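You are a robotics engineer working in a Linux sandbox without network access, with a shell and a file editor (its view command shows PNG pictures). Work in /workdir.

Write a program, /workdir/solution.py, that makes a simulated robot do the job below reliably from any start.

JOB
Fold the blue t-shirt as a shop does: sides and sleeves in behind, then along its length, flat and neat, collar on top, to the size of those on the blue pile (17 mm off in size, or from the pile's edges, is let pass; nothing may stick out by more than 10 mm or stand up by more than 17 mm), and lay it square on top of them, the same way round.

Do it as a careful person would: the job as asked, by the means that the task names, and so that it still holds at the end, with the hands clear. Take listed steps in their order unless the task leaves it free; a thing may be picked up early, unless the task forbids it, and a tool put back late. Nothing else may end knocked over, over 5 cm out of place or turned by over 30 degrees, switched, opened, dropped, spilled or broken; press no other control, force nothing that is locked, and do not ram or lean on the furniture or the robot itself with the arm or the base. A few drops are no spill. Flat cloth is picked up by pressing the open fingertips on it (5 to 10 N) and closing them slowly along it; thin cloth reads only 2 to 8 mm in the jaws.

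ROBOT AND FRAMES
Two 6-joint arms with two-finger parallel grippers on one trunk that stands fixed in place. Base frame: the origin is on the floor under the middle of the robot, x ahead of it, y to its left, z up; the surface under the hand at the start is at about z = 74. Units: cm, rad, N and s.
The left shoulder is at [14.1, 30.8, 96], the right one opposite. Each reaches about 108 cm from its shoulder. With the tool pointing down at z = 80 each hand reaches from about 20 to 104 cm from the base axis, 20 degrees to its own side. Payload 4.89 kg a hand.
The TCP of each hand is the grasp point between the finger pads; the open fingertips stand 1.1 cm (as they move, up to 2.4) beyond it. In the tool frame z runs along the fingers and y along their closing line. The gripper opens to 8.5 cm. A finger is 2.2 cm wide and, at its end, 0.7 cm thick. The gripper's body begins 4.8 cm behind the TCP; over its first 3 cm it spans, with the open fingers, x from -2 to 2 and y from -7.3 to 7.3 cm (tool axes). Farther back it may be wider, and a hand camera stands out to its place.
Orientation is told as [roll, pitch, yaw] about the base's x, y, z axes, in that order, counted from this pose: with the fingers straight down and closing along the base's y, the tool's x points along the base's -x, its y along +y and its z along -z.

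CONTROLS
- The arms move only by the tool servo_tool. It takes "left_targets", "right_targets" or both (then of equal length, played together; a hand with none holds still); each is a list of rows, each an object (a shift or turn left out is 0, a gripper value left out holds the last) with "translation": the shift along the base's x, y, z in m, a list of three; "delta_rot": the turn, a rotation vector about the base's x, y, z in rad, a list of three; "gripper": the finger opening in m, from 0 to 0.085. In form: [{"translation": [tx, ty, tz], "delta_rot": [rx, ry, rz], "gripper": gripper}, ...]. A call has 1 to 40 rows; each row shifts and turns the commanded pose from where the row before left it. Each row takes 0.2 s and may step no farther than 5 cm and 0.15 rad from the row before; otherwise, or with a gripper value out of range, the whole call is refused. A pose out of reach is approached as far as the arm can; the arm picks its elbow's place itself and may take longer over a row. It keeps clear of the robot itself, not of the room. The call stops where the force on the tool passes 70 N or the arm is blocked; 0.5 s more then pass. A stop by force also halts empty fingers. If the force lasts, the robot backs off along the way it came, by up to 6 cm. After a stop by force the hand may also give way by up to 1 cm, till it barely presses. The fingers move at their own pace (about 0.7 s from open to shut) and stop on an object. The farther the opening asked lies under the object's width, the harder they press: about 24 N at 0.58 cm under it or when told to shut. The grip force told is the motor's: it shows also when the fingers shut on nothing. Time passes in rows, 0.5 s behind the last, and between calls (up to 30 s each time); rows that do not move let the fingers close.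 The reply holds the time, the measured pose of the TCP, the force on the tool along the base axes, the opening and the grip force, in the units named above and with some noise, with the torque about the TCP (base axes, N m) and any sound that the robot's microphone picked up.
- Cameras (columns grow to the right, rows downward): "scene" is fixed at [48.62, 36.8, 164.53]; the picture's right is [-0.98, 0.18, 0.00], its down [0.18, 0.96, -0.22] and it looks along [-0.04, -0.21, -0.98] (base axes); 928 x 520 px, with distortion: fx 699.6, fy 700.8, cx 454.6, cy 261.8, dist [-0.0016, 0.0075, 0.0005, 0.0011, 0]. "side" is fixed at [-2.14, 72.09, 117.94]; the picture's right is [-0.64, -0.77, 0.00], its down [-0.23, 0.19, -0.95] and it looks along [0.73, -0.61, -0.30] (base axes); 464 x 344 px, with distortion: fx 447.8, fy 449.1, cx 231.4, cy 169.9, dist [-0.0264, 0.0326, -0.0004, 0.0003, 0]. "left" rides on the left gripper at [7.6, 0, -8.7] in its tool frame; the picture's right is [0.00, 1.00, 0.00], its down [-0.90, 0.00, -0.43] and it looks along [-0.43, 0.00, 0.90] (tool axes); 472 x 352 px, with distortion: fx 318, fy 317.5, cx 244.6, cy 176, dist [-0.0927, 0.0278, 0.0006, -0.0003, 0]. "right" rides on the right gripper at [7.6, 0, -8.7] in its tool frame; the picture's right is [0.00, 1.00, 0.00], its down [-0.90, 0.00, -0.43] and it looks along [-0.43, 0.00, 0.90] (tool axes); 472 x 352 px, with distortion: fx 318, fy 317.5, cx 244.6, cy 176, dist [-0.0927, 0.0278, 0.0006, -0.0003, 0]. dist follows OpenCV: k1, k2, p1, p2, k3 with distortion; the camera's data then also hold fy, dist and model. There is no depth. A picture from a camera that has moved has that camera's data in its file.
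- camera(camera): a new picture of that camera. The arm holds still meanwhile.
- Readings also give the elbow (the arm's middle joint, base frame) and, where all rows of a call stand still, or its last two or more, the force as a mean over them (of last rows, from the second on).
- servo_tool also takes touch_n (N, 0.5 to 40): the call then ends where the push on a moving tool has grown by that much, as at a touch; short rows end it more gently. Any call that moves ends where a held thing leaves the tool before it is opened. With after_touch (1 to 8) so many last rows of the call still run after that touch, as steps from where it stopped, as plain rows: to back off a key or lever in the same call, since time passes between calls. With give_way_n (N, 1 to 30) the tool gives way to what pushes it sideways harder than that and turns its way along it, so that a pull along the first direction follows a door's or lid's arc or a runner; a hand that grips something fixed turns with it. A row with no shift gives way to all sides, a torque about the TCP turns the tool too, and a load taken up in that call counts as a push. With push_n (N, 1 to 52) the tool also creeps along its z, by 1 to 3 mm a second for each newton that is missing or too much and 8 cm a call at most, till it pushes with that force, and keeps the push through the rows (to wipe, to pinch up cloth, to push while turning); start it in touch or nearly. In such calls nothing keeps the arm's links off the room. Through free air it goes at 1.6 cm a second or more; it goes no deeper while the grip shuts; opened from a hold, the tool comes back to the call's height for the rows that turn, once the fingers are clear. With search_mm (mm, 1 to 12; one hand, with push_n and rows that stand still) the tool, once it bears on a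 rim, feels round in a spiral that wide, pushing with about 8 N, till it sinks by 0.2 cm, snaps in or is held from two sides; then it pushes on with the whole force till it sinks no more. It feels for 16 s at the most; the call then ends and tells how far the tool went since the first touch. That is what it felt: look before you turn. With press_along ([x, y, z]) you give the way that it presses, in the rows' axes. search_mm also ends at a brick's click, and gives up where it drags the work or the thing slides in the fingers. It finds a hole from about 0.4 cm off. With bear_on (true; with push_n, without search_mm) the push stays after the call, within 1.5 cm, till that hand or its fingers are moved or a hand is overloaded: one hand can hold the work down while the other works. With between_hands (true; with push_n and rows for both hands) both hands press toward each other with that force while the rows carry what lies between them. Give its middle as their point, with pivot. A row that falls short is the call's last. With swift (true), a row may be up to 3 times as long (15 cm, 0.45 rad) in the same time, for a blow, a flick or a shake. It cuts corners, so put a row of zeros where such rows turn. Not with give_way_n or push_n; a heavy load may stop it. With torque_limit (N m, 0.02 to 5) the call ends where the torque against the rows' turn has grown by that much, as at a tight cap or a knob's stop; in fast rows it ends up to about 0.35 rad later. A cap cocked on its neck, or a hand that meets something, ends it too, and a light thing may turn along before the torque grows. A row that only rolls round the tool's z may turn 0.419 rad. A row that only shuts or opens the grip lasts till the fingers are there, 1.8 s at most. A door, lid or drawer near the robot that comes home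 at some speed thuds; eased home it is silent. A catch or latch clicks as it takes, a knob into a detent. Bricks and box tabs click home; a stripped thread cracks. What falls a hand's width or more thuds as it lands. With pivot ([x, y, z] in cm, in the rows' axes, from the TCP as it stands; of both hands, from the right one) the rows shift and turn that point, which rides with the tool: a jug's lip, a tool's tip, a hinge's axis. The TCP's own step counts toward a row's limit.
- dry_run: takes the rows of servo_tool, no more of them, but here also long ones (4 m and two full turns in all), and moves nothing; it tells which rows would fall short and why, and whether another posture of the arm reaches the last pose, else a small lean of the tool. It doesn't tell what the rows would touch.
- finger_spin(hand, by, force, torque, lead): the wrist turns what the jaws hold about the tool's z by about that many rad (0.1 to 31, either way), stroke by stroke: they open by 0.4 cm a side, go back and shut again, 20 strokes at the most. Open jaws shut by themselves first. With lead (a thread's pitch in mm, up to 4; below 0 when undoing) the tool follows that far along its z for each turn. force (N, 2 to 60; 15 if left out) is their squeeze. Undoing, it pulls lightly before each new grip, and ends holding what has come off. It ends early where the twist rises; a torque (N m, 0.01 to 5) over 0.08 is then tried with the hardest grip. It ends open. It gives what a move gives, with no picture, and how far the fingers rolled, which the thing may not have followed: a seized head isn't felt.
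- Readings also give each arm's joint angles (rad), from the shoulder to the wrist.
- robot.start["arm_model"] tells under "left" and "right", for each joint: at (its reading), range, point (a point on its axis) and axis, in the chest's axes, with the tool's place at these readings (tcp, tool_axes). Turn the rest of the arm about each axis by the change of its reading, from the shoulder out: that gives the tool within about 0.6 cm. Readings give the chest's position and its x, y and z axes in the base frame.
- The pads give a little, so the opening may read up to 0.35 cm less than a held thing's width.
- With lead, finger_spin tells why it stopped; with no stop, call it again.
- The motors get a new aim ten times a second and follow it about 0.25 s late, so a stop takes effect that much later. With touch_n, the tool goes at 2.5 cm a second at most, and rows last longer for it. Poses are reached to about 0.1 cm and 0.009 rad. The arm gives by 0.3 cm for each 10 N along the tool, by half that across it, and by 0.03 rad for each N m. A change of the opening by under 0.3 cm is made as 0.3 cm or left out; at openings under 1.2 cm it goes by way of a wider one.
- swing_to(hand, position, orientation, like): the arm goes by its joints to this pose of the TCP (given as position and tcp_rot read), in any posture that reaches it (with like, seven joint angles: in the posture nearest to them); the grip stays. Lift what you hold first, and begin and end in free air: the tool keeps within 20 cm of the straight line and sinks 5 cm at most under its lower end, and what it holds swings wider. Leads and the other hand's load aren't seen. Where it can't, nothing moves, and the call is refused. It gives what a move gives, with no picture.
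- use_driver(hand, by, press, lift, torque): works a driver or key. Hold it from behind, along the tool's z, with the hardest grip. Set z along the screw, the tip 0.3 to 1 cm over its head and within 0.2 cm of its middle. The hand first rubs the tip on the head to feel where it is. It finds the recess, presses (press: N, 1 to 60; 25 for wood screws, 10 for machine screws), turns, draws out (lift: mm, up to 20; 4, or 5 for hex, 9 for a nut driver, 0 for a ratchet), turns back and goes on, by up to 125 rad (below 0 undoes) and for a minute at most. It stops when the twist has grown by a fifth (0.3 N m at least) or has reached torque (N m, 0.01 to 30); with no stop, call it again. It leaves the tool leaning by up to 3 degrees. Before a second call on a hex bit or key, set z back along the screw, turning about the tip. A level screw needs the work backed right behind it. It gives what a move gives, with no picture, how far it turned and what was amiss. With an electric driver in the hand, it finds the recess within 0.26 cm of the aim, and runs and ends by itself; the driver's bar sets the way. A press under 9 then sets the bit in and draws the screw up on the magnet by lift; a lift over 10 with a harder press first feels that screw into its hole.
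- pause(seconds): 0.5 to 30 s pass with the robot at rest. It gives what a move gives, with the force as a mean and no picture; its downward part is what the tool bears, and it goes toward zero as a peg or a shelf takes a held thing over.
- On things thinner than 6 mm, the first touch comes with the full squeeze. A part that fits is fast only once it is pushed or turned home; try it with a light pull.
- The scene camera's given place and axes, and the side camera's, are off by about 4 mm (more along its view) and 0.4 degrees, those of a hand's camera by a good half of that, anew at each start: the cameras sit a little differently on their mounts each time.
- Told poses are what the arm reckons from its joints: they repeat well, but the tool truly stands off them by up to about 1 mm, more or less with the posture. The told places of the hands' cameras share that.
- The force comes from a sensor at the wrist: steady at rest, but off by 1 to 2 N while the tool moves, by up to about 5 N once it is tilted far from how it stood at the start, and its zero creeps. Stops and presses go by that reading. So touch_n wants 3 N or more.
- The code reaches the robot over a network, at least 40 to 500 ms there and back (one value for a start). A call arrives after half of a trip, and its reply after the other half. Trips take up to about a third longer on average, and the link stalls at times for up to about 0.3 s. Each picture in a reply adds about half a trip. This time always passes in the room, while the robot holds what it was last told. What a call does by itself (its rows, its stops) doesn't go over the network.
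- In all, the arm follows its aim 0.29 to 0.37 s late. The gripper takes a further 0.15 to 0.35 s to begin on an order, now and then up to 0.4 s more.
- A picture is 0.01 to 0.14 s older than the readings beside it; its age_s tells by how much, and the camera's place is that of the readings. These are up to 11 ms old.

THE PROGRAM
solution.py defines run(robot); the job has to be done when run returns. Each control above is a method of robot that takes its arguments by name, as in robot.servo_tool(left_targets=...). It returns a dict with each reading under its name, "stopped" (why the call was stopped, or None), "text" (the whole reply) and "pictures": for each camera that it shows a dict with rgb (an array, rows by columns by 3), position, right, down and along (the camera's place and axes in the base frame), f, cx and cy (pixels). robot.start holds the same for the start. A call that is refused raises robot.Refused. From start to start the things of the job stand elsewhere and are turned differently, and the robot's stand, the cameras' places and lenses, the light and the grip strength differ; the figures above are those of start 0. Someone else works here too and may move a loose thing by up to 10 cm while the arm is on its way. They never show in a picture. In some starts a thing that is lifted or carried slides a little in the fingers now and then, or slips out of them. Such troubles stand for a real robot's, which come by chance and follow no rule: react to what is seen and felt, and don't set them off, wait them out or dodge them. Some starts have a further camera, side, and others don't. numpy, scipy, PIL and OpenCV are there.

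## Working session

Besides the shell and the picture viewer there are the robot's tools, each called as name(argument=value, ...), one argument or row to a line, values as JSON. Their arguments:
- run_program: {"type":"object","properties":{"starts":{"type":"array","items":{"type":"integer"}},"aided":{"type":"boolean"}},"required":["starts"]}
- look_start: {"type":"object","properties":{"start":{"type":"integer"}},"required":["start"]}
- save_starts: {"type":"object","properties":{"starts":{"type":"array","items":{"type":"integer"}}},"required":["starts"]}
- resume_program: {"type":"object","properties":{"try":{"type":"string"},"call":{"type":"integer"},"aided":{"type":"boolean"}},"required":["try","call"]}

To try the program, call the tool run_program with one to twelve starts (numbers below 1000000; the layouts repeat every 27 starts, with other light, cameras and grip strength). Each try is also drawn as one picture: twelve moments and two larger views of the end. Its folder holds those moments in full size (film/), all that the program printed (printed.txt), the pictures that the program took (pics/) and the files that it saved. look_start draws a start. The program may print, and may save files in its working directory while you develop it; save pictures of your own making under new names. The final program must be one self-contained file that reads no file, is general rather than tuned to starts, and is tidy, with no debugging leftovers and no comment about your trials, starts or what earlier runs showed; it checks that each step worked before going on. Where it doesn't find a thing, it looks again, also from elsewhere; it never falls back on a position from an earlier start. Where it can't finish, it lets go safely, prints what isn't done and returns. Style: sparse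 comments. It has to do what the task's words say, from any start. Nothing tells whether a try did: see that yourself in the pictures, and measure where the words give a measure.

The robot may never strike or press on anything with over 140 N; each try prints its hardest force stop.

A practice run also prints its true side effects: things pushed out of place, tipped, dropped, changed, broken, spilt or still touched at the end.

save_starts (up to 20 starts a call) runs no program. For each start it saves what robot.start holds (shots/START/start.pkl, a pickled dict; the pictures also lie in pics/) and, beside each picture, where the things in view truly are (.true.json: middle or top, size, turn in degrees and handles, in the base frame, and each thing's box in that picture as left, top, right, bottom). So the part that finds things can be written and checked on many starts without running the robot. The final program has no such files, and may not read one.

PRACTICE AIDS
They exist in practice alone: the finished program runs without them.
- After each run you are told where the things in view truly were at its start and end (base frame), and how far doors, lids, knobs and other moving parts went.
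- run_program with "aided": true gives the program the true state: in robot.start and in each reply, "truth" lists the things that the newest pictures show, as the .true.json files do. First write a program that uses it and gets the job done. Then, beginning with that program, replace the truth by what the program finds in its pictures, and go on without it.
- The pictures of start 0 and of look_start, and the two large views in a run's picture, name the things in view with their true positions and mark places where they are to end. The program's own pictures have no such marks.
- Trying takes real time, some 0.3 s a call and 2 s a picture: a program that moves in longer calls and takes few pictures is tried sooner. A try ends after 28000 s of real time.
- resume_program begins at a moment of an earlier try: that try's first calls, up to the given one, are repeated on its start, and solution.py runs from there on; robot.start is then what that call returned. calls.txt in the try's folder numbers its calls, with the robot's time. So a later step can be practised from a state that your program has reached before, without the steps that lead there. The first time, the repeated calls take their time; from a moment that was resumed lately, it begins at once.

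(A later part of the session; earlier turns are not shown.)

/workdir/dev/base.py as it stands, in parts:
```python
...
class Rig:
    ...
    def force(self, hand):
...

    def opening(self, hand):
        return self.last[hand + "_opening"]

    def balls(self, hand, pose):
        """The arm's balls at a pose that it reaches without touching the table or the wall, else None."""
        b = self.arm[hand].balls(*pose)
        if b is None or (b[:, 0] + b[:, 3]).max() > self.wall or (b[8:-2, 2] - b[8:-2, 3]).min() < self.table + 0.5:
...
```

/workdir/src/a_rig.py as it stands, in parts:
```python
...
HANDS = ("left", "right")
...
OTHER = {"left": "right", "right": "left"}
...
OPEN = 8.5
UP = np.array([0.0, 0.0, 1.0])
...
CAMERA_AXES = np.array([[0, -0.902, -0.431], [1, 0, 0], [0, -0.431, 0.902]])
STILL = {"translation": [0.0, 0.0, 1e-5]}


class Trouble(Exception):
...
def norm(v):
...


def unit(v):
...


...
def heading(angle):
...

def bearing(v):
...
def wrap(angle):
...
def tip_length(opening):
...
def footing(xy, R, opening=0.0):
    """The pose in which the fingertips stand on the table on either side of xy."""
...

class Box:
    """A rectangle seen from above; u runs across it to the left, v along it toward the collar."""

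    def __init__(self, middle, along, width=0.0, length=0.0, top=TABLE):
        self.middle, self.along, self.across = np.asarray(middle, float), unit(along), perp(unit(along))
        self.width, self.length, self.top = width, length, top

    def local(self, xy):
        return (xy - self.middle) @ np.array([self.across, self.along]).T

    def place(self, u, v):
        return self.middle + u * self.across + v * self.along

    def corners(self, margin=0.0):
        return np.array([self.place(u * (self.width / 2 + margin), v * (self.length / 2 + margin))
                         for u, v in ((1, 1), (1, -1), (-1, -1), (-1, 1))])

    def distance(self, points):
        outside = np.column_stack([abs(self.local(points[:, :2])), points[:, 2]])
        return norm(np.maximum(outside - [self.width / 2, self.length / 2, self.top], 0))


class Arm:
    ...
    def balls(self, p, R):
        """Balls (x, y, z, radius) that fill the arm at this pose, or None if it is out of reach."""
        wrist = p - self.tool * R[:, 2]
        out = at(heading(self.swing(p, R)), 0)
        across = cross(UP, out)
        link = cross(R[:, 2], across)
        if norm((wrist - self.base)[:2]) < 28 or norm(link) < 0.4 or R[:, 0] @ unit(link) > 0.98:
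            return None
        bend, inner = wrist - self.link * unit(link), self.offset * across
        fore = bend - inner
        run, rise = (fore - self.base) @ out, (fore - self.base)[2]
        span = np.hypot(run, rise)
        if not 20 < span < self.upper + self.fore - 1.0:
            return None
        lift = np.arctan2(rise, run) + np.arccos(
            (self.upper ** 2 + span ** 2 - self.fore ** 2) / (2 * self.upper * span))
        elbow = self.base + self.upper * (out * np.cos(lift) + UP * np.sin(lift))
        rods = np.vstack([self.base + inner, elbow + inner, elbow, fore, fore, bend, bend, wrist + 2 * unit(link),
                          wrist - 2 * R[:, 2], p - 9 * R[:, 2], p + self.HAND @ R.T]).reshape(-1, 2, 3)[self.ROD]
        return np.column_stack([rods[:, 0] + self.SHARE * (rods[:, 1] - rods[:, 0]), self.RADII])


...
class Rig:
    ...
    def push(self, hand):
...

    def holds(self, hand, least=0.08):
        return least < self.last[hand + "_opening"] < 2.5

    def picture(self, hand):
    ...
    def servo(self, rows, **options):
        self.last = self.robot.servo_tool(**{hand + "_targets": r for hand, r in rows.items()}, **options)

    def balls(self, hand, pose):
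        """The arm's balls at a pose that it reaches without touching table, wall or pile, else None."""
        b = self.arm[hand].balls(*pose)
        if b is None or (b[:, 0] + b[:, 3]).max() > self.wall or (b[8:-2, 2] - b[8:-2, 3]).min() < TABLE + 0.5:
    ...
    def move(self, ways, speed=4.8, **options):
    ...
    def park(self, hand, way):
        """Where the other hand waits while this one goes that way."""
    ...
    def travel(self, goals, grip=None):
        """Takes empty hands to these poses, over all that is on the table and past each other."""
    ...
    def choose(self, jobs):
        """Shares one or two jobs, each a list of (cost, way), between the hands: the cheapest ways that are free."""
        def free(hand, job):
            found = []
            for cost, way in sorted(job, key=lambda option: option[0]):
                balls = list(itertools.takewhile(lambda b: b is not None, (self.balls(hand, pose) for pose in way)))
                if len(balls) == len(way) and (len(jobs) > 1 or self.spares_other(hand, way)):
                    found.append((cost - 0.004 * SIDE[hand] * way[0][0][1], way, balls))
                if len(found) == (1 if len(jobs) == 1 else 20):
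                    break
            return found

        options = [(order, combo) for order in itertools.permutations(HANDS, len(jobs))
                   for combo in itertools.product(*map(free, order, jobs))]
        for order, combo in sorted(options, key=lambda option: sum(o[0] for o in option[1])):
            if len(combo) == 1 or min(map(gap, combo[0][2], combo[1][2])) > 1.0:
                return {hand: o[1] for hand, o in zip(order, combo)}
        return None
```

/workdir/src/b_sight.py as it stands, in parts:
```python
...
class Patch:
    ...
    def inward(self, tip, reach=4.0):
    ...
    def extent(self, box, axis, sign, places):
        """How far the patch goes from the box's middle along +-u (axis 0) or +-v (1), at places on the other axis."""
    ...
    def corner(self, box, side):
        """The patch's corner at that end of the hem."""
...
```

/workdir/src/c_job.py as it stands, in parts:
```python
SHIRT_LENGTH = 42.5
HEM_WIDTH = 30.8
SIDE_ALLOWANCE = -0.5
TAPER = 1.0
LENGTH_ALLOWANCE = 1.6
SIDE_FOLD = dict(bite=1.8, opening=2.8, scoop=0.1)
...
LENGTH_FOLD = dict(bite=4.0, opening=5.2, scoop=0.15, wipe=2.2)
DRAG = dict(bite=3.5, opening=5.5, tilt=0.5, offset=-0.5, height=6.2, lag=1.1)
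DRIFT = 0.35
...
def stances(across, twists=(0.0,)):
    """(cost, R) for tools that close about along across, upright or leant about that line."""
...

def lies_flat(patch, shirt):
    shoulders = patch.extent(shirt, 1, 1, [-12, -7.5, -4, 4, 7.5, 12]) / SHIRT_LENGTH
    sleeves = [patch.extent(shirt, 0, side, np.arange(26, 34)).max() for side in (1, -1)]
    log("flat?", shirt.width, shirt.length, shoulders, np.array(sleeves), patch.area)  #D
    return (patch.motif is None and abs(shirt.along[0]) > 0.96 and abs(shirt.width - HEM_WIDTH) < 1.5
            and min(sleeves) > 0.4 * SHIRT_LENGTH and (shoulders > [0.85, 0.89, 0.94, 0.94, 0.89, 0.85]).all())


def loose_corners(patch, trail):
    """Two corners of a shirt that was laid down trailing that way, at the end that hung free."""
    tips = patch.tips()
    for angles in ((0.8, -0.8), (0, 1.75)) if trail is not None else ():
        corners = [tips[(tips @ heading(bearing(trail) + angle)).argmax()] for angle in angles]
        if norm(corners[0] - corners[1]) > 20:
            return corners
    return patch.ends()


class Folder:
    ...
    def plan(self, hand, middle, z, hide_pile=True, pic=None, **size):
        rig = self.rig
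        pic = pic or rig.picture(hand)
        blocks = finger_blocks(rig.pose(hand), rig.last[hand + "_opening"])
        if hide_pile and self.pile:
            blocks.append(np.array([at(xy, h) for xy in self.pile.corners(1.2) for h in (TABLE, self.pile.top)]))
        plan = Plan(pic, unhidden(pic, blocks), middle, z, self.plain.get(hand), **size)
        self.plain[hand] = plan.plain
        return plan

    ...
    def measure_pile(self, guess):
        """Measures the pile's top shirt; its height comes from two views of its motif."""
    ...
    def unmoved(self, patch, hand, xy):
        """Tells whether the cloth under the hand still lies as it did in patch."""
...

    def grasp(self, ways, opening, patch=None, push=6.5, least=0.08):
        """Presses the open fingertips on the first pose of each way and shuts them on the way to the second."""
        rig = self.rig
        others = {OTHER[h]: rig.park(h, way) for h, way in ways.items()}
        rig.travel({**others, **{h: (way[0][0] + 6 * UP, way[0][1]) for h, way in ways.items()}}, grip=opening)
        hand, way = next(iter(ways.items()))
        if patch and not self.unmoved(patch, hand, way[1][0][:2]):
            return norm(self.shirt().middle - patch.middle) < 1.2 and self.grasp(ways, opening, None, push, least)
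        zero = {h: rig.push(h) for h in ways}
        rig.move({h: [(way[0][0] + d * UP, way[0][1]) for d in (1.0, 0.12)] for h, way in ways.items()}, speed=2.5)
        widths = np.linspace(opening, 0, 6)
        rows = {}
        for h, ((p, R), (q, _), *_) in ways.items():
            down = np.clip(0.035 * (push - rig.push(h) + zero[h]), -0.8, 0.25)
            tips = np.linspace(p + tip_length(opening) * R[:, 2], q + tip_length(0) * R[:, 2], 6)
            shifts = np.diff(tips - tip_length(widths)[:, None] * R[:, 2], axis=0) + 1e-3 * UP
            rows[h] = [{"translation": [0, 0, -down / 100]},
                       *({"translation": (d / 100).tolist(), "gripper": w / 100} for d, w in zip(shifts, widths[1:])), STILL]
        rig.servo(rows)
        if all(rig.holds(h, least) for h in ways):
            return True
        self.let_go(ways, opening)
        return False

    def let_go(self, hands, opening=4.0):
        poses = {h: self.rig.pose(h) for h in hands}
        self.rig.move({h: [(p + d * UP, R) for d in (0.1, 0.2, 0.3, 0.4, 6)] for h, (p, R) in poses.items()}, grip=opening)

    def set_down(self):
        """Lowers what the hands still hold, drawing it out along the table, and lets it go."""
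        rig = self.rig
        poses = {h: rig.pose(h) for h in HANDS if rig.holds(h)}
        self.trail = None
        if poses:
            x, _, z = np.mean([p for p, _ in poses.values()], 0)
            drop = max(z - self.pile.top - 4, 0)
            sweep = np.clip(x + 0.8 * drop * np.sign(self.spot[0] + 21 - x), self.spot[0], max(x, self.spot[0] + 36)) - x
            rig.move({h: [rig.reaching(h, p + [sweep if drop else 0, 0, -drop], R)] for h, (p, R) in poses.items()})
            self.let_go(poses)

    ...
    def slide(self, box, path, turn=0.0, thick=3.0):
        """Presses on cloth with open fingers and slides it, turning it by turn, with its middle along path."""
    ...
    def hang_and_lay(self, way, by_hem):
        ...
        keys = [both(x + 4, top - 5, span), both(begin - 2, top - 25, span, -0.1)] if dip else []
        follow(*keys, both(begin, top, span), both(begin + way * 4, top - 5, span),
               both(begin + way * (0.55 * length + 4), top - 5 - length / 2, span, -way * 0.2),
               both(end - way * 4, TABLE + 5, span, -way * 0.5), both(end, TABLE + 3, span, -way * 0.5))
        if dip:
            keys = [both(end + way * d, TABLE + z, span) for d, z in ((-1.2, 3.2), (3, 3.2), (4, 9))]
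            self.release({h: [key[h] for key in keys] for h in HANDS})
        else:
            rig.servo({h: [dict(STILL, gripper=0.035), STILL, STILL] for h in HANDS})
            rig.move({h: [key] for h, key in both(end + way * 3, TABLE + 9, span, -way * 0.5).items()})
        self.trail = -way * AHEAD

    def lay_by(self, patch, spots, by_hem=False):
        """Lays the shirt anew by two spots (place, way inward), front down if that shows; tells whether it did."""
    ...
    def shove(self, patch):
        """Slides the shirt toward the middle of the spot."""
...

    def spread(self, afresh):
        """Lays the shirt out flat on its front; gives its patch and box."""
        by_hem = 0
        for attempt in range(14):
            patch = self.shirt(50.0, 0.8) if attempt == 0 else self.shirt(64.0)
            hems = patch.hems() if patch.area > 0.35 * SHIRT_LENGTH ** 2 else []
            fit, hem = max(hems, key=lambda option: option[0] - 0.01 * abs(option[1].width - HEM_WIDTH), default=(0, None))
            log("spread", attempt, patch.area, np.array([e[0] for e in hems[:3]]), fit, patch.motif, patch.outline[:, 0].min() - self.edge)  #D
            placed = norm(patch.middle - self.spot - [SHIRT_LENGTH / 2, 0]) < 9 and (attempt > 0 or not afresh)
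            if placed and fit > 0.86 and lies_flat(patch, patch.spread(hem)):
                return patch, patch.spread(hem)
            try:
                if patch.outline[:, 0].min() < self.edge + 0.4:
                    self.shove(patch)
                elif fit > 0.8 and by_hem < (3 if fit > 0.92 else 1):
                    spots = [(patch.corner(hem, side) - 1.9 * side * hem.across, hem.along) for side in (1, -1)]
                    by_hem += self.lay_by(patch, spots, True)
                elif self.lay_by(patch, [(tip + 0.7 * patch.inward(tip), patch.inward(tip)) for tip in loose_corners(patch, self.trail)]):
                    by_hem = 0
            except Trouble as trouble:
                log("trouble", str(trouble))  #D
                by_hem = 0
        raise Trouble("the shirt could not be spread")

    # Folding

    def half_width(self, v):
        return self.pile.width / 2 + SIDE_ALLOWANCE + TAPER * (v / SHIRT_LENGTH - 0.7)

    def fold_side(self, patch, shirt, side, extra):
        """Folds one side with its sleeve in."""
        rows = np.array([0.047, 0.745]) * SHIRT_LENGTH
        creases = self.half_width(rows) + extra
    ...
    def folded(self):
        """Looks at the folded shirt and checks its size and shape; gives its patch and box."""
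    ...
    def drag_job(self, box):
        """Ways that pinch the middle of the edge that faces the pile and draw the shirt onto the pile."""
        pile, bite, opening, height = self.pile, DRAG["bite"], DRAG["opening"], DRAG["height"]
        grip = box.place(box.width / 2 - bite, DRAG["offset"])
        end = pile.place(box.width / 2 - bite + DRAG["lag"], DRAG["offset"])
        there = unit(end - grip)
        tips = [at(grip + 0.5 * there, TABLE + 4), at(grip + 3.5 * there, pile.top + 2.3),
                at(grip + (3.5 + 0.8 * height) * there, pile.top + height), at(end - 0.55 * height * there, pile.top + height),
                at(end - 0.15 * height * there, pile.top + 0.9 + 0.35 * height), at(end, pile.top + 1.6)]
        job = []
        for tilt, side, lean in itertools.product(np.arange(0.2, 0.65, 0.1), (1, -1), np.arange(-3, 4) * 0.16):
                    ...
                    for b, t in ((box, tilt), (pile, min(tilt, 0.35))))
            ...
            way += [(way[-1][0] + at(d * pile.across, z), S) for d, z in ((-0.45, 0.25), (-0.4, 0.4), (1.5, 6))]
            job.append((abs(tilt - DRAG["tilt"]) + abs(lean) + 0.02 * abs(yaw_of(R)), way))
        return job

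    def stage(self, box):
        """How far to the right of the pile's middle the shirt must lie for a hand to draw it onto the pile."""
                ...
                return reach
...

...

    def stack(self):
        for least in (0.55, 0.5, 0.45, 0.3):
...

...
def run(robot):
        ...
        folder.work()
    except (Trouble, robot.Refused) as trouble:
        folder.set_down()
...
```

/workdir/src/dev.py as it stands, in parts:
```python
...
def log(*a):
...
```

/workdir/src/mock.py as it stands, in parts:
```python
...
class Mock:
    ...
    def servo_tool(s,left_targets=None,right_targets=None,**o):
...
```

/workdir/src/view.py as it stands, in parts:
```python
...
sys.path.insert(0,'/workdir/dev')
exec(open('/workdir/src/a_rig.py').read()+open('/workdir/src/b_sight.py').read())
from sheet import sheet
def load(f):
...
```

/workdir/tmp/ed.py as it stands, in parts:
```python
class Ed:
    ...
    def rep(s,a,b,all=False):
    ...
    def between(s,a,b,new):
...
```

View /workdir/tmp/s1.png

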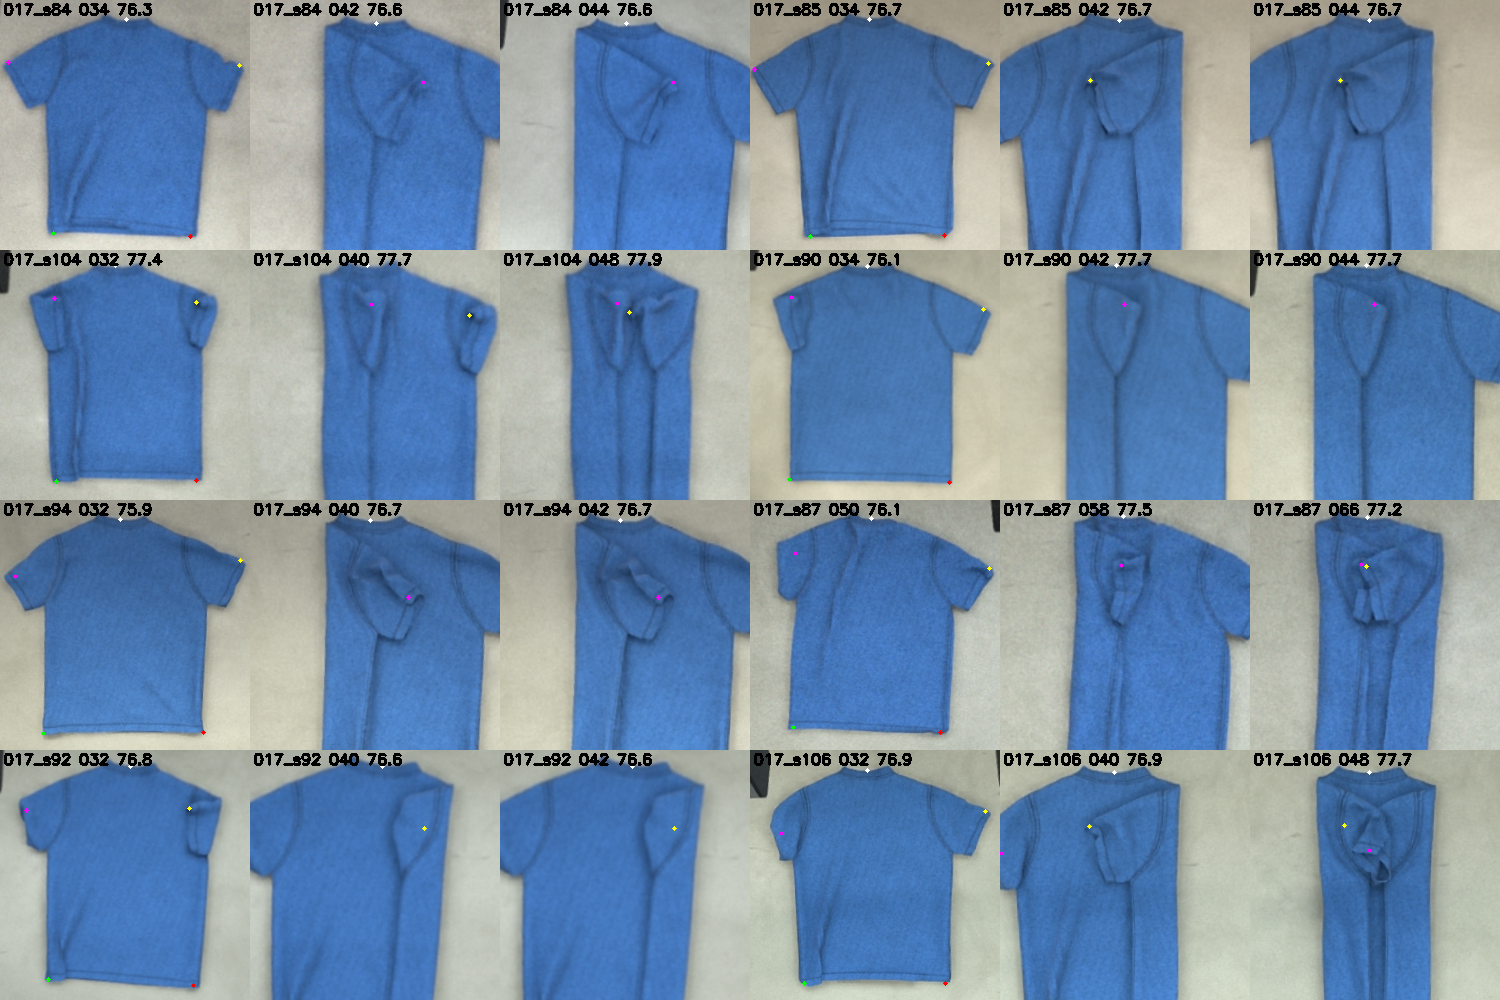

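```bash
cd /workdir; python3 - <<'E'
import json,glob,numpy as np
edge={0:29,1:39,2:54,3:24,4:39,5:34,6:34,7:29,8:29,9:19,10:29,11:34,12:24,13:49,14:19,15:24,16:19,17:34,18:39,19:34,20:34,21:34,22:29,23:39,24:34,25:24,26:44}
for s in range(27):
    T=[]
    for f in glob.glob(f'shots/{s}/pics/*.true.json')+glob.glob(f'shots/{s}/*.true.json'):
        j=json.load(open(f)); j=j if isinstance(j,list) else j.get('things',j)
        T+=[t for t in j if 'folded' in t['name']]
    if not T: print(s,'none'); continue
    t=max(T,key=lambda t:t['centre'][2]); c=np.array(t['centre'][:2]); a=np.radians(t['yaw']+90); a=(a+np.pi/2)%np.pi-np.pi/2
    al=np.array([np.cos(a),np.sin(a)]); ac=np.array([-al[1],al[0]])
    out=[]
    for ang in (0,12,17,25):
        m=c-26*ac-26*np.tan(np.radians(ang))*al
        out.append(round(min((m+u*9.3*ac+v*11.3*al)[0] for u in(1,-1) for v in(1,-1))-edge[s],1))
    print(s,c,round(np.degrees(a)),'edge',edge[s],out)
E
for s in 90 94 87 92 81 96 106 85; do echo $s $(grep -E "layout|first crease|strip|package|on pile" runs/017_start$s/log.txt | cut -c8- | tr '\n' '|'); done
```

```text
0 [51.5 77.9] 5 edge 29 [np.float64(12.7), np.float64(7.2), np.float64(4.8), np.float64(0.6)]
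1 [73.  68.3] -1 edge 39 [np.float64(22.1), np.float64(16.6), np.float64(14.1), np.float64(10.0)]
2 [90.9 39.9] 6 edge 54 [np.float64(27.4), np.float64(21.9), np.float64(19.5), np.float64(15.3)]
3 [57.2 65.9] -26 edge 24 [np.float64(7.6), np.float64(2.6), np.float64(0.4), np.float64(-3.3)]
4 [68.2 47.5] -2 edge 39 [np.float64(16.7), np.float64(11.2), np.float64(8.7), np.float64(4.6)]
5 none
6 [59.5 34.8] -18 edge 34 [np.float64(3.8), np.float64(-1.4), np.float64(-3.7), np.float64(-7.7)]
7 [53.6 84.5] 18 edge 29 [np.float64(19.0), np.float64(13.8), np.float64(11.5), np.float64(7.5)]
8 [49.3 78.3] 0 edge 29 [np.float64(9.0), np.float64(3.5), np.float64(1.1), np.float64(-3.1)]
9 [48.  84.3] -4 edge 19 [np.float64(15.3), np.float64(9.8), np.float64(7.3), np.float64(3.2)]
10 [63.  74.4] 1 edge 29 [np.float64(23.0), np.float64(17.5), np.float64(15.0), np.float64(10.9)]
11 [52.2 73.4] -15 edge 34 [np.float64(-1.9), np.float64(-7.2), np.float64(-9.5), np.float64(-13.6)]
12 [58.5 65.7] -22 edge 24 [np.float64(10.8), np.float64(5.7), np.float64(3.4), np.float64(-0.4)]
13 [71.7 32.9] -21 edge 49 [np.float64(-0.5), np.float64(-5.7), np.float64(-7.9), np.float64(-11.8)]
14 [52.3 75.3] 26 edge 19 [np.float64(30.5), np.float64(25.5), np.float64(23.3), np.float64(19.6)]
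15 [42.2 21.7] -6 edge 24 [np.float64(3.3), np.float64(-2.2), np.float64(-4.6), np.float64(-8.8)]
16 [44.2 68. ] 23 edge 19 [np.float64(21.3), np.float64(16.2), np.float64(14.0), np.float64(10.2)]
17 [58.  36.3] 6 edge 34 [np.float64(14.5), np.float64(9.0), np.float64(6.6), np.float64(2.4)]
18 [58.6 72.9] -9 edge 39 [np.float64(2.9), np.float64(-2.5), np.float64(-4.9), np.float64(-9.1)]
19 [52.7 60.4] 1 edge 34 [np.float64(7.7), np.float64(2.2), np.float64(-0.3), np.float64(-4.4)]
20 [49.4 80.9] -4 edge 34 [np.float64(1.7), np.float64(-3.8), np.float64(-6.3), np.float64(-10.4)]
21 [64.2 38. ] 21 edge 34 [np.float64(25.6), np.float64(20.5), np.float64(18.2), np.float64(14.3)]
22 [65.  59.9] -20 edge 29 [np.float64(13.3), np.float64(8.1), np.float64(5.8), np.float64(1.9)]
23 [63.5 55.6] 29 edge 39 [np.float64(22.7), np.float64(17.9), np.float64(15.8), np.float64(12.1)]
24 [66.3 74. ] -2 edge 34 [np.float64(19.8), np.float64(14.3), np.float64(11.8), np.float64(7.7)]
25 [49.4 72.5] -26 edge 24 [np.float64(-0.2), np.float64(-5.2), np.float64(-7.4), np.float64(-11.1)]
26 [71.5 43. ] -7 edge 44 [np.float64(12.0), np.float64(6.5), np.float64(4.1), np.float64(-0.1)]
90 layout 9 {'SIDE_ALLOWANCE': 0.0}|first crease -0.02 0.07|strip [47.7, 0.35] 0.4 17.6 43.23|package [33.09, -0.25] -179.69 18.5 22.77 [-0.7, -2.85] 0.91 0.7|package [37.36, 14.95] -12.95 18.37 22.94 [-1.04, -2.87] 0.87 0.96|package [46.63, 57.12] -1.21 18.41 22.87 [-1.04, -2.94] 0.88 1.02|on pile [-0.48, -0.04] 2.1 19.4 22.83 [-0.04, -0.02] 1.59|
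94 layout 13 {'DRAG.offset': 0}|first crease -0.02 -0.52|strip [74.69, -8.33] -2.54 16.93 43.15|package [59.12, -8.12] 179.97 18.0 23.41 [-0.52, -3.1] 0.93 0.18|package [61.97, 3.46] -21.83 18.03 22.82 [-0.69, -2.76] 0.92 0.22|package [62.73, 8.0] -18.44 17.88 23.03 [-0.59, -2.7] 0.92 0.27|on pile [-0.3, -0.03] 3.56 18.4 22.86 [0.11, 0.15] 0.73|
87 layout 6 {'LENGTH_ALLOWANCE': 1.0, 'DRAG.tilt': 0.3}|first crease -0.02 -0.56|strip [65.28, -7.28] -2.94 17.43 43.24|package [51.71, -7.06] 176.66 18.64 21.88 [0.16, -2.59] 0.91 0.27|package [51.49, 4.19] -22.41 18.31 22.03 [-0.12, -2.76] 0.89 0.61|package [51.67, 9.42] -16.1 18.36 22.05 [-0.08, -2.76] 0.9 0.6|on pile [0.01, -0.42] 1.02 19.13 22.03 [0.53, -0.25] 1.35|
92 layout 11 {'FIRST': -1, 'SIDE_ALLOWANCE': 0.0, 'DRAG.offset': 0}|first crease -0.02 -0.22|strip [65.96, -1.52] -5.16 16.78 43.9|package [52.25, -0.12] 173.99 17.81 22.62 [-0.77, -3.44] 0.92 0.46|package [49.95, 15.0] -15.5 17.89 22.7 [-0.86, -3.47] 0.9 0.77|package [46.26, 47.16] -12.03 17.95 22.83 [-0.85, -3.51] 0.9 0.74|on pile [-0.15, 0.03] 3.84 18.78 21.91 [0.24, 0.51] 1.56|
81 layout 0 {}|first crease 0.0 -1.38|strip [60.68, -0.95] -0.79 17.8 43.64|package [46.68, -1.45] -177.97 18.82 22.36 [-0.92, -3.4] 0.92 0.39|package [49.43, 13.59] 3.12 18.34 22.62 [-0.87, -3.44] 0.9 0.56|package [54.55, 51.12] 8.93 18.46 22.62 [-0.92, -3.44] 0.89 0.69|on pile [-0.53, -0.17] 0.5 19.6 21.78 [-0.67, 0.16] 1.56|
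96 layout 15 {'FIRST': -1, 'DRAG.tilt': 0.3}|first crease 0.0 0.01|strip [65.06, -17.13] -0.78 16.81 43.33|package [49.48, -16.92] -179.87 16.8 23.59 [-0.29, -2.2] 0.93 0.22|package [42.84, -7.69] -6.07 17.33 23.79 [-0.57, -2.5] 0.91 0.27|package [40.13, -4.57] -3.88 17.46 23.84 [-0.55, -2.49] 0.92 0.3|on pile [0.36, -0.15] 2.03 17.83 22.92 [1.08, 0.13] 1.04|
106 layout 25 {'FIRST': -1, 'DRAG.height': 5}|first crease 0.01 0.43|strip [56.9, -0.25] 0.82 16.21 43.08|package [42.95, -0.44] -177.36 17.23 21.54 [-0.13, -3.66] 0.89 0.48|package [41.87, 15.04] -25.81 17.24 21.62 [-0.2, -3.54] 0.9 0.46|package [39.02, 49.15] -23.88 17.3 21.65 [-0.12, -3.56] 0.9 0.44|on pile [0.39, -0.03] -0.42 19.39 21.87 [0.06, 0.0] 0.9|
85 layout 4 {'FIRST': -1, 'LENGTH_ALLOWANCE': 2.3, 'DRAG.offset': 0}|first crease -0.0 0.4|strip [68.87, -0.11] 1.29 16.61 44.04|package [54.54, -0.23] -178.74 17.51 22.85 [0.36, -3.57] 0.93 0.43|package [63.7, 13.21] -9.19 17.26 22.93 [0.49, -3.89] 0.94 0.24|package [68.15, 21.49] 2.76 17.23 22.91 [0.58, -3.8] 0.94 0.27|package [68.16, 21.54] 0.39 17.3 22.93 [0.6, -3.73] 0.94 0.2|on pile [-0.35, -0.15] -1.13 19.01 22.73 [-0.0, -0.06] 0.87|
```

```bash
cd /workdir; cp src/c_job.py dev/c_job_017.py; cat tmp/ed.py; cat > tmp/e1.py <<'E'
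import sys; sys.path.insert(0,'/workdir/tmp')
from ed import Ed
with Ed('a_rig.py') as e:
    e.rep('''    def holds(self, hand, least=0.08):
        return least < self.last[hand + "_opening"] < 2.5
''','''    def opening(self, hand):
        return self.last[hand + "_opening"]

    def holds(self, hand, least=0.015):
        return least < self.opening(hand) < 2.5
''')
    e.rep('''        self.last = self.robot.servo_tool(**{hand + "_targets": r for hand, r in rows.items()}, **options)
''','''        try:
            self.last = self.robot.servo_tool(**{hand + "_targets": r for hand, r in rows.items()}, **options)
        except self.robot.Refused as refusal:
            raise Trouble(f"a move was refused: {refusal}") from refusal
''')
    e.between('''        options = [(order, combo) for order''','''        return None
''','''        options = [(sum(o[0] for o in combo), order, combo) for order in itertools.permutations(HANDS, len(jobs))
                   for combo in itertools.product(*map(free, order, jobs))]
        best = np.inf, None
        for cost, order, combo in sorted(options, key=lambda option: option[0]):
            if cost >= best[0]:
                break
            room = min(map(gap, combo[0][2], combo[1][2])) if len(combo) == 2 else np.inf
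            cost += 0.3 * max(4.5 - room, 0)
            if room > 1 and cost < best[0]:
                best = cost, {hand: o[1] for hand, o in zip(order, combo)}
        return best[1]
''')
E
python3 tmp/e1.py; tail -22 src/a_rig.py; cat src/mock.py
```

```text
class Ed:
    def __init__(s,p): s.p='/workdir/src/'+p; s.s=open(s.p).read()
    def rep(s,a,b,all=False):
        assert a in s.s,a
        s.s=s.s.replace(a,b) if all else s.s.replace(a,b,1)
    def between(s,a,b,new):
        i=s.s.index(a); j=s.s.index(b,i); s.s=s.s[:i]+new+s.s[j:]
    def __enter__(s): return s
    def __exit__(s,t,*a):
        if t is None: open(s.p,'w').write(s.s)
        def free(hand, job):
            found = []
            for cost, way in sorted(job, key=lambda option: option[0]):
                balls = list(itertools.takewhile(lambda b: b is not None, (self.balls(hand, pose) for pose in way)))
                if len(balls) == len(way) and (len(jobs) > 1 or self.spares_other(hand, way)):
                    found.append((cost - 0.004 * SIDE[hand] * way[0][0][1], way, balls))
                if len(found) == (1 if len(jobs) == 1 else 20):
                    break
            return found

        options = [(sum(o[0] for o in combo), order, combo) for order in itertools.permutations(HANDS, len(jobs))
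                   for combo in itertools.product(*map(free, order, jobs))]
        best = np.inf, None
        for cost, order, combo in sorted(options, key=lambda option: option[0]):
            if cost >= best[0]:
                break
            room = min(map(gap, combo[0][2], combo[1][2])) if len(combo) == 2 else np.inf
            cost += 0.3 * max(4.5 - room, 0)
            if room > 1 and cost < best[0]:
                best = cost, {hand: o[1] for hand, o in zip(order, combo)}
        return best[1]
        return None
import pickle,json,glob,sys,os,time,numpy as np,cv2
from scipy.spatial.transform import Rotation as Rot
sys.path.insert(0,'/workdir')
import solution as S
EDGE={0:29,1:39,2:54,3:24,4:39,5:34,6:34,7:29,8:29,9:19,10:29,11:34,12:24,13:49,14:19,15:24,16:19,17:34,18:39,19:34,20:34,21:34,22:29,23:39,24:34,25:24,26:44}
HALF=[(15.4,0),(16,24.8),(16.5,25.2),(20,24.7),(23.2,33),(15,37.8),(8.3,40),(5.5,41.4),(3.9,42.7),(0,42)]
FLAT=np.array(HALF+[(-u,v) for u,v in HALF[::-1]])
_d=pickle.load(open('/workdir/runs/006_start4/p002.pkl','rb'))
_P=S.Plan(_d['pic'],S.unhidden(_d['pic'],S.finger_blocks(_d['pose'],8.5)),(63.6,10.2),74.8)
HEAP=min(_P.patches(),key=lambda p:S.norm(p.middle-(63.6,10.2))).outline[::4]-(63.6,10.2)
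class Mock:
    mock=1
    class Refused(Exception): pass
    def __init__(s,n):
        s.n=n; s.start=pickle.load(open(f'/workdir/shots/{n}/start.pkl','rb'))
        T={}
        for f in glob.glob(f'/workdir/shots/{n}/pics/*.true.json'):
            for t in json.load(open(f))['things']: T[(t['name'],tuple(t['centre']))]=t
        truth=list(T.values()); s.r=dict(s.start); s.rig=S.Rig(s); s.t=0; s.warn=[]
        s.pose={h:s.rig.pose(h) for h in S.HANDS}; s.open={h:8.5 for h in S.HANDS}
        t=[t for t in truth if t['name']=='blue t-shirt'][0]
        s.box=S.Box(t['centre'][:2],(1,0)); s.poly=HEAP[:,::-1]; s.motif=None; s.z=74.8
        pile=[t for t in truth if t['name']!='blue t-shirt'] or [dict(centre=[57,76,79],yaw=-80)]
        t=max(pile,key=lambda t:t['centre'][2]); s.pile=S.Box(t['centre'][:2],S.heading(np.radians(t['yaw']+90)),18.3,22.1,80.2)
        s.rig.pile=S.Box(s.pile.middle,s.pile.along,18.9,22.9,80.2); s.rig.wall=EDGE[n%27]+70
        s.pics=dict(s.start['pictures']); s.calls=0; s.minclear=99; s.stage=''
    def reply(s):
        r=dict(s.r); r['stopped']=None; r['text']=''; r['time']=s.t; r['pictures']={}
        for h in S.HANDS:
            r[h+'_position']=np.round(s.pose[h][0],2).tolist(); r[h+'_tcp_rot']=Rot.from_matrix(s.pose[h][1]@S.DOWN).as_euler('xyz').tolist(); r[h+'_opening']=max(s.open[h],0.6)
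        return r
    def servo_tool(s,left_targets=None,right_targets=None,**o):
        s.calls+=1
        rows={h:t for h,t in zip(S.HANDS,(left_targets,right_targets)) if t}
        n=len(next(iter(rows.values()))); assert 1<=n<=40 and all(len(x)==n for x in rows.values())
        if 'touch_n' in o and len(rows)==2: n=min(n,6)
        bad=False
        for i in range(n):
            for h,t in rows.items():
                d=np.array(t[i].get('translation',[0,0,0]))*100; w=np.array(t[i].get('delta_rot',[0,0,0]),float)
                assert np.linalg.norm(d)<=5 and np.linalg.norm(w)<=.15,(d,w)
                if 'gripper' in t[i]: assert 0<=t[i]['gripper']<=0.085; s.open[h]=t[i]['gripper']*100
                s.pose[h]=(s.pose[h][0]+d,Rot.from_rotvec(w).as_matrix()@s.pose[h][1])
            B=[s.rig.balls(h,s.pose[h]) for h in S.HANDS]
            c=-100 if any(b is None for b in B) else S.gap(*B)
            if c>-50: s.minclear=min(s.minclear,c)
            if c<0 and not bad:
                bad=True; s.warn.append((s.stage,s.calls,i,round(float(c),1),[(h[0],np.round(s.pose[h][0]).tolist(),np.round(s.pose[h][1][:,2],2).tolist(),'reach' if s.rig.arm[h].balls(*s.pose[h]) is None else '') for h,b in zip(S.HANDS,B) if c>-50 or b is None]))
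            s.t+=.2
            if 'touch_n' in o and len(rows)==1 and all(s.pose[h][0][2]-S.tip_length(s.open[h])<75 for h in rows): 
                r=s.reply(); r['stopped']='touch'; return r
        s.t+=.8
        return s.reply()
    def camera(s,camera):
        s.calls+=1; s.t+=.4
        pic=dict(s.pics[camera])
        p,R=s.pose[camera]; A=R@S.CAMERA_AXES; pic.update(position=p+R@S.CAMERA_AT,right=A[:,0],down=A[:,1],along=A[:,2])
        im=np.full(pic['rgb'].shape,60,np.uint8)
        def fill(P,z,col):
            P=np.vstack([np.linspace(a,b,12 if len(P)<30 else 2) for a,b in zip(P,np.roll(P,-1,0))]); uv=S.project(pic,np.c_[P,np.full(len(P),z)])
            uv=uv[uv[:,0]>-9000]
            if len(uv): cv2.fillPoly(im,[(uv*16).astype(np.int32)],col,cv2.LINE_AA,4)
        e=EDGE[s.n%27]
        for y in range(-150,130,20):
            for x in range(0,80,20): fill(np.array([[e+x,y],[e+x+20.3,y],[e+x+20.3,y+20.3],[e+x,y+20.3]],float),74,(150,148,135))
        disc=lambda c: np.array([c+3.2*S.heading(a) for a in np.arange(0,6.28,.5)])
        for z in (74.5,76.5,79.2): fill(s.pile.corners(-.2*(z<79)),z,(45,85,150))
        fill(disc(s.pile.place(0,-3.2)),79.5,(230,170,40))
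        fill(s.box.place(s.poly[:,:1],s.poly[:,1:]),s.z,(45,85,150))
        if s.motif is not None: fill(disc(s.box.place(*s.motif)),s.z+1,(230,170,40))
        pic['rgb']=im; r=s.reply(); r['pictures']={camera:pic}; return r
def after(name,fn):
    old=getattr(S.Folder,name)
    def new(f,*a,**k):
        m=f.rig.robot; prev=m.stage; m.stage=name; r=old(f,*a,**k); m.stage=prev
        if fn: fn(f,m,*a,**k)
        return r
    setattr(S.Folder,name,new)
def lay(f,m,way,*a,**k):
    m.z=74.4
    if way>0: m.box=S.Box(f.spot+[7,-6],S.heading(.45)); m.poly=FLAT*[.92,1]
    else: m.box=S.Box(f.spot,(1,0.01)); m.poly=FLAT.copy()
    m.folds=0
def stroke(f,m,*a,**k):
    m.folds+=1
    if m.folds<3:
        m.poly=np.vstack([np.linspace(a,b,6) for a,b in zip(m.poly,np.roll(m.poly,-1,0))]); s=(3-2*m.folds)*S.FIRST; m.poly[:,0]=s*np.minimum(s*m.poly[:,0],9.1)
    else:
        m.box=S.Box(m.box.place(0,8.5),-m.box.along); m.poly=S.Box((0,0),(1,0),18.5,22.6).corners()[:,::-1]; m.motif=(0,-3); m.z=75.4
def slide(f,m,box,path,turn=0,**k):
    m.box=S.Box(m.box.middle+path[-1]-box.middle,S.heading(S.bearing(m.box.along)+turn)); m.slides=getattr(m,'slides',0)+1
def release(f,m,ways,*a,**k):
    if next(iter(ways.values()))[-2][0][2]>82 and len(ways)==1: m.box=m.pile; m.z=81.6; m.motif=(0,-3.2)
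after('hang_and_lay',lay); after('stroke',stroke); after('slide',slide); after('release',release)
for n in ('grasp','look'): after(n,None)
if __name__=='__main__':
    for n in map(int,sys.argv[1:]):
        os.makedirs(f'/workdir/tmp/mock/{n}',exist_ok=True); os.chdir(f'/workdir/tmp/mock/{n}'); open('log.txt','w')
        m=Mock(n); t0=time.time()
        try: S.run(m)
        except Exception as e:
            import traceback; traceback.print_exc(limit=-3)
        print(n,'t=%.0f'%m.t,'calls',m.calls,'cpu %.0f'%(time.time()-t0),'clear %.1f'%m.minclear,'slides',getattr(m,'slides',0),*m.warn,flush=True)
```

```bash
cd /workdir; cat > tmp/e1.py <<'E'
import sys; sys.path.insert(0,'/workdir/tmp')
from ed import Ed
with Ed('a_rig.py') as e:
    e.rep('''        return best[1]
        return None
''','''        return best[1]
''')
with Ed('c_job.py') as e:
    e.rep('''HEM_WIDTH = 30.8
SIDE_ALLOWANCE = -0.5
''','''HEM_WIDTH = 30.8
BODY_WIDTH = 32.2
SIDE_ALLOWANCE = 0.0
''')
    e.rep('''offset=-0.5, height=6.2, lag=1.1)''','''offset=0.0, height=6.2, lag=1.1, slant=0.0, lean=0.0)''')
    e.between('''def lies_flat(''','''def loose_corners''','''def widths(patch, shirt, rows):
    return patch.extent(shirt, 0, 1, rows) + patch.extent(shirt, 0, -1, rows)


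def lies_flat(patch, shirt, slack):
    """Tells whether the shirt lies on its front with its full width, its shoulders and its sleeves out."""
    missing = BODY_WIDTH - widths(patch, shirt, np.arange(2, 21))
    shoulders = patch.extent(shirt, 1, 1, [-12, -7.5, -4, 4, 7.5, 12]) / SHIRT_LENGTH
    sleeves = [patch.extent(shirt, 0, side, np.arange(26, 34)).max() for side in (1, -1)]
    log("flat?", missing[::3], shirt.length, shoulders, np.array(sleeves), patch.area)  #D
    return (patch.motif is None and abs(shirt.along[0]) > 0.96
            and abs(missing).mean() < 0.8 + slack and abs(missing).max() < 1.3 + slack
            and min(sleeves) > 0.4 * SHIRT_LENGTH and (shoulders > [0.85, 0.89, 0.94, 0.94, 0.89, 0.85]).all())


''')
    e.rep('''rig.last[hand + "_opening"])''','''rig.opening(hand))''')
    e.between('''    def grasp(''','''    def let_go''','''    def press(self, ways, opening, patch, push):
        """Sets the open fingertips on the first pose of each way; gives the rows that bring the push to that force.

        Gives None if the cloth no longer lies as it did in patch."""
        rig = self.rig
        others = {OTHER[h]: rig.park(h, way) for h, way in ways.items()}
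        rig.travel({**others, **{h: (way[0][0] + 6 * UP, way[0][1]) for h, way in ways.items()}}, grip=opening)
        hand, way = next(iter(ways.items()))
        if patch and not self.unmoved(patch, hand, way[1][0][:2]):
            return self.press(ways, opening, None, push) if norm(self.shirt().middle - patch.middle) < 1.2 else None
        zero = {h: rig.push(h) for h in ways}
        rig.move({h: [(way[0][0] + d * UP, way[0][1]) for d in (1.0, 0.12)] for h, way in ways.items()}, speed=2.5)
        return {h: [shift(np.clip(0.035 * (rig.push(h) - zero[h] - push), -0.25, 0.8) * UP)] for h in ways}

    def grasp(self, ways, opening, patch=None, push=6.5, least=0.08):
        """Presses the open fingertips on the first pose of each way and shuts them on the way to the second."""
        rows = self.press(ways, opening, patch, push)
        if rows is None:
            return False
        openings = np.linspace(opening, 0, 6)
        for h, ((p, R), (q, _), *_) in ways.items():
            tips = np.linspace(p + tip_length(opening) * R[:, 2], q + tip_length(0) * R[:, 2], 6)
            shifts = np.diff(tips - tip_length(openings)[:, None] * R[:, 2], axis=0)
            rows[h] += [*(shift(d, gripper=w / 100) for d, w in zip(shifts, openings[1:])), shift(0)]
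        self.rig.servo(rows)
        if all(self.rig.holds(h, least) for h in ways):
            return True
        self.let_go(ways, opening)
        return False

''')
    e.rep('''for h in HANDS if rig.holds(h)}''','''for h in HANDS if rig.opening(h) < 2.5}''')
    e.rep('''[dict(STILL, gripper=0.035), STILL, STILL]''','''[shift(0, gripper=0.035), shift(0), shift(0)]''')
    e.between('''    def spread(self''','''    # Folding''','''    def stretch(self, patch, shirt):
        """Presses on both sides where the body is narrowest and draws them apart, which opens a pleat."""
        low, high = (widths(patch, shirt, np.arange(v, v + 9)).mean() for v in (3, 12))
        rows = np.array([7.0, 16.0]) + 5 * (high < low - 0.2)
        pull = np.clip(BODY_WIDTH - min(low, high), 0, 5) / 2 + 0.7
        jobs = []
        for side in (1, -1):
            a, b = (shirt.place(side * (patch.extent(shirt, 0, side, v) - 0.5), v) for v in rows)
            jobs.append([(cost, [footing((a + b) / 2 + d * side * shirt.across, R, OPEN) for d in (0, pull)])
                         for cost, R in stances(b - a)])
        ways = self.rig.choose(jobs)
        moves = ways and self.press(ways, OPEN, patch, 6.0)
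        log("stretch", low, high, pull, bool(moves))  #D
        if moves:
            for h, ((p, _), (q, _)) in ways.items():
                moves[h] += [shift((q - p) / 4)] * 4 + [shift(0), shift(UP), shift(4 * UP)]
            self.rig.servo(moves)

    def spread(self, afresh):
        """Lays the shirt out flat on its front; gives its patch and box."""
        by_hem, stretched = 0, False
        for attempt in range(18):
            patch = self.shirt(50.0, 0.8) if attempt == 0 else self.shirt(64.0)
            hems = patch.hems() if patch.area > 0.35 * SHIRT_LENGTH ** 2 else []
            fit, hem = max(hems, key=lambda option: option[0] - 0.01 * abs(option[1].width - HEM_WIDTH), default=(0, None))
            shirt = patch.spread(hem) if fit > 0.85 else None
            log("spread", attempt, patch.area, np.array([e[0] for e in hems[:3]]), fit, patch.motif, patch.outline[:, 0].min() - self.edge)  #D
            placed = norm(patch.middle - self.spot - [SHIRT_LENGTH / 2, 0]) < 9 and (attempt > 0 or not afresh)
            if shirt and placed and lies_flat(patch, shirt, 0.15 * max(attempt - 5, 0)):
                return patch, shirt
            stretched = bool(shirt) and not stretched and 26 < shirt.width < BODY_WIDTH - 0.6
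            try:
                if patch.outline[:, 0].min() < self.edge + 0.4:
                    self.shove(patch)
                    stretched = False
                elif stretched:
                    self.stretch(patch, shirt)
                elif fit > 0.8 and by_hem < (3 if fit > 0.92 else 1):
                    spots = [(patch.corner(hem, side) - 1.9 * side * hem.across, hem.along) for side in (1, -1)]
                    by_hem += self.lay_by(patch, spots, True)
                elif self.lay_by(patch, [(tip + 0.7 * patch.inward(tip), patch.inward(tip)) for tip in loose_corners(patch, self.trail)]):
                    by_hem = 0
            except Trouble as trouble:
                log("trouble", str(trouble))  #D
                self.set_down()
                by_hem = 0
        raise Trouble("the shirt could not be spread")

''')
    e.rep('''            job.append((abs(tilt - DRAG["tilt"]) + abs(lean) + 0.02''','''            job.append((abs(tilt - DRAG["tilt"]) + abs(lean - DRAG["lean"]) + 0.02''')
    e.between('''    def stage(self''','''    def stack(self''','''    def lane(self):
        return Box(self.pile.middle, heading(bearing(self.pile.along) - DRAG["slant"]))

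    def stage(self, box):
        """How far to the right of the pile's middle the shirt must lie for a hand to draw it onto the pile."""
        for reach in ((self.pile.width + box.width) / 2 + np.arange(7, 14, 0.5)) / np.cos(DRAG["slant"]):
            places = [Box(self.lane().place(d - reach, 0), self.pile.along, box.width, box.length) for d in (-0.8, 0.8)]
            if all(self.rig.choose([self.drag_job(place)]) for place in places):
                return reach
        raise Trouble("there is no room to draw the shirt onto the pile")

    def line_up(self):
        """Turns the folded shirt the pile's way round and slides it beside the pile; gives its patch, box and the way on."""
        patch, box = self.folded()
        for _ in range(6):
            pile, reach = self.lane(), self.stage(box)
            u, v = pile.local(box.middle)
            turn = wrap(bearing(self.pile.along) - bearing(box.along))
            log("off stage", u + reach, v, turn, reach)  #D
            if abs(v) < 1.2 and abs(turn) < 0.05 and abs(u + reach) < 3:
                ways = self.rig.choose([self.drag_job(box)])
                if ways:
                    return patch, box, ways
            angle = np.arctan2(v, -u)
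            first = np.sign(angle) * max(abs(angle) - np.arccos(min(reach / np.hypot(u, v), 1)), 0)
            path = [pile.place(-reach * np.cos(a), reach * np.sin(a)) for a in np.linspace(first, 0, 1 + int(abs(first) / 0.2 + 0.8))]
            there = path[0] - box.middle
            if abs(turn) > 0.6:
                path, there = [], unit(there) * np.clip(norm(there) - 5, 0, 16)
            self.slide(box, [*np.linspace(box.middle, box.middle + there, 6)[1:], *path[1:]], turn)
            if path:
                self.measure_pile(pile.middle)
            patch, box = self.folded()
        raise Trouble("the folded shirt could not be lined up with the pile")

''')
    e.rep('''    except (Trouble, robot.Refused) as trouble:''','''    except Trouble as trouble:''')
with Ed('a_rig.py') as e:
    e.rep('''STILL = {"translation": [0.0, 0.0, 1e-5]}
''','')
    e.rep('''class Box:''','''def shift(by, **more):
    """A row that shifts the tool; it is never quite still, since a row that only works the fingers takes long."""
    return {"translation": (by / 100 + 1e-5 * UP).tolist(), **more}


class Box:''')
E
python3 tmp/e1.py; grep -n "STILL\|shift" src/c_job.py src/b_sight.py
```

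```text
src/c_job.py:115:        for rise, shift in ((0, (0, 0)), (4, (0, 0)), (10, (4, -6)), (16, (-4, 8))):
src/c_job.py:116:            patches = self.look(guess + shift, min(height + rise, 72), z, **options).patches()
src/c_job.py:208:        return {h: [shift(np.clip(0.035 * (rig.push(h) - zero[h] - push), -0.25, 0.8) * UP)] for h in ways}
src/c_job.py:218:            shifts = np.diff(tips - tip_length(openings)[:, None] * R[:, 2], axis=0)
src/c_job.py:219:            rows[h] += [*(shift(d, gripper=w / 100) for d, w in zip(shifts, openings[1:])), shift(0)]
src/c_job.py:342:            rig.servo({h: [shift(0, gripper=0.035), shift(0), shift(0)] for h in HANDS})
src/c_job.py:379:                moves[h] += [shift((q - p) / 4)] * 4 + [shift(0), shift(UP), shift(4 * UP)]
src/b_sight.py:121:            slope, shift = np.polyfit(rows, (left - right) / 2, 1)
src/b_sight.py:122:            box = Box(box.place(shift, 0), box.along + slope * box.across, np.median(left + right))
```

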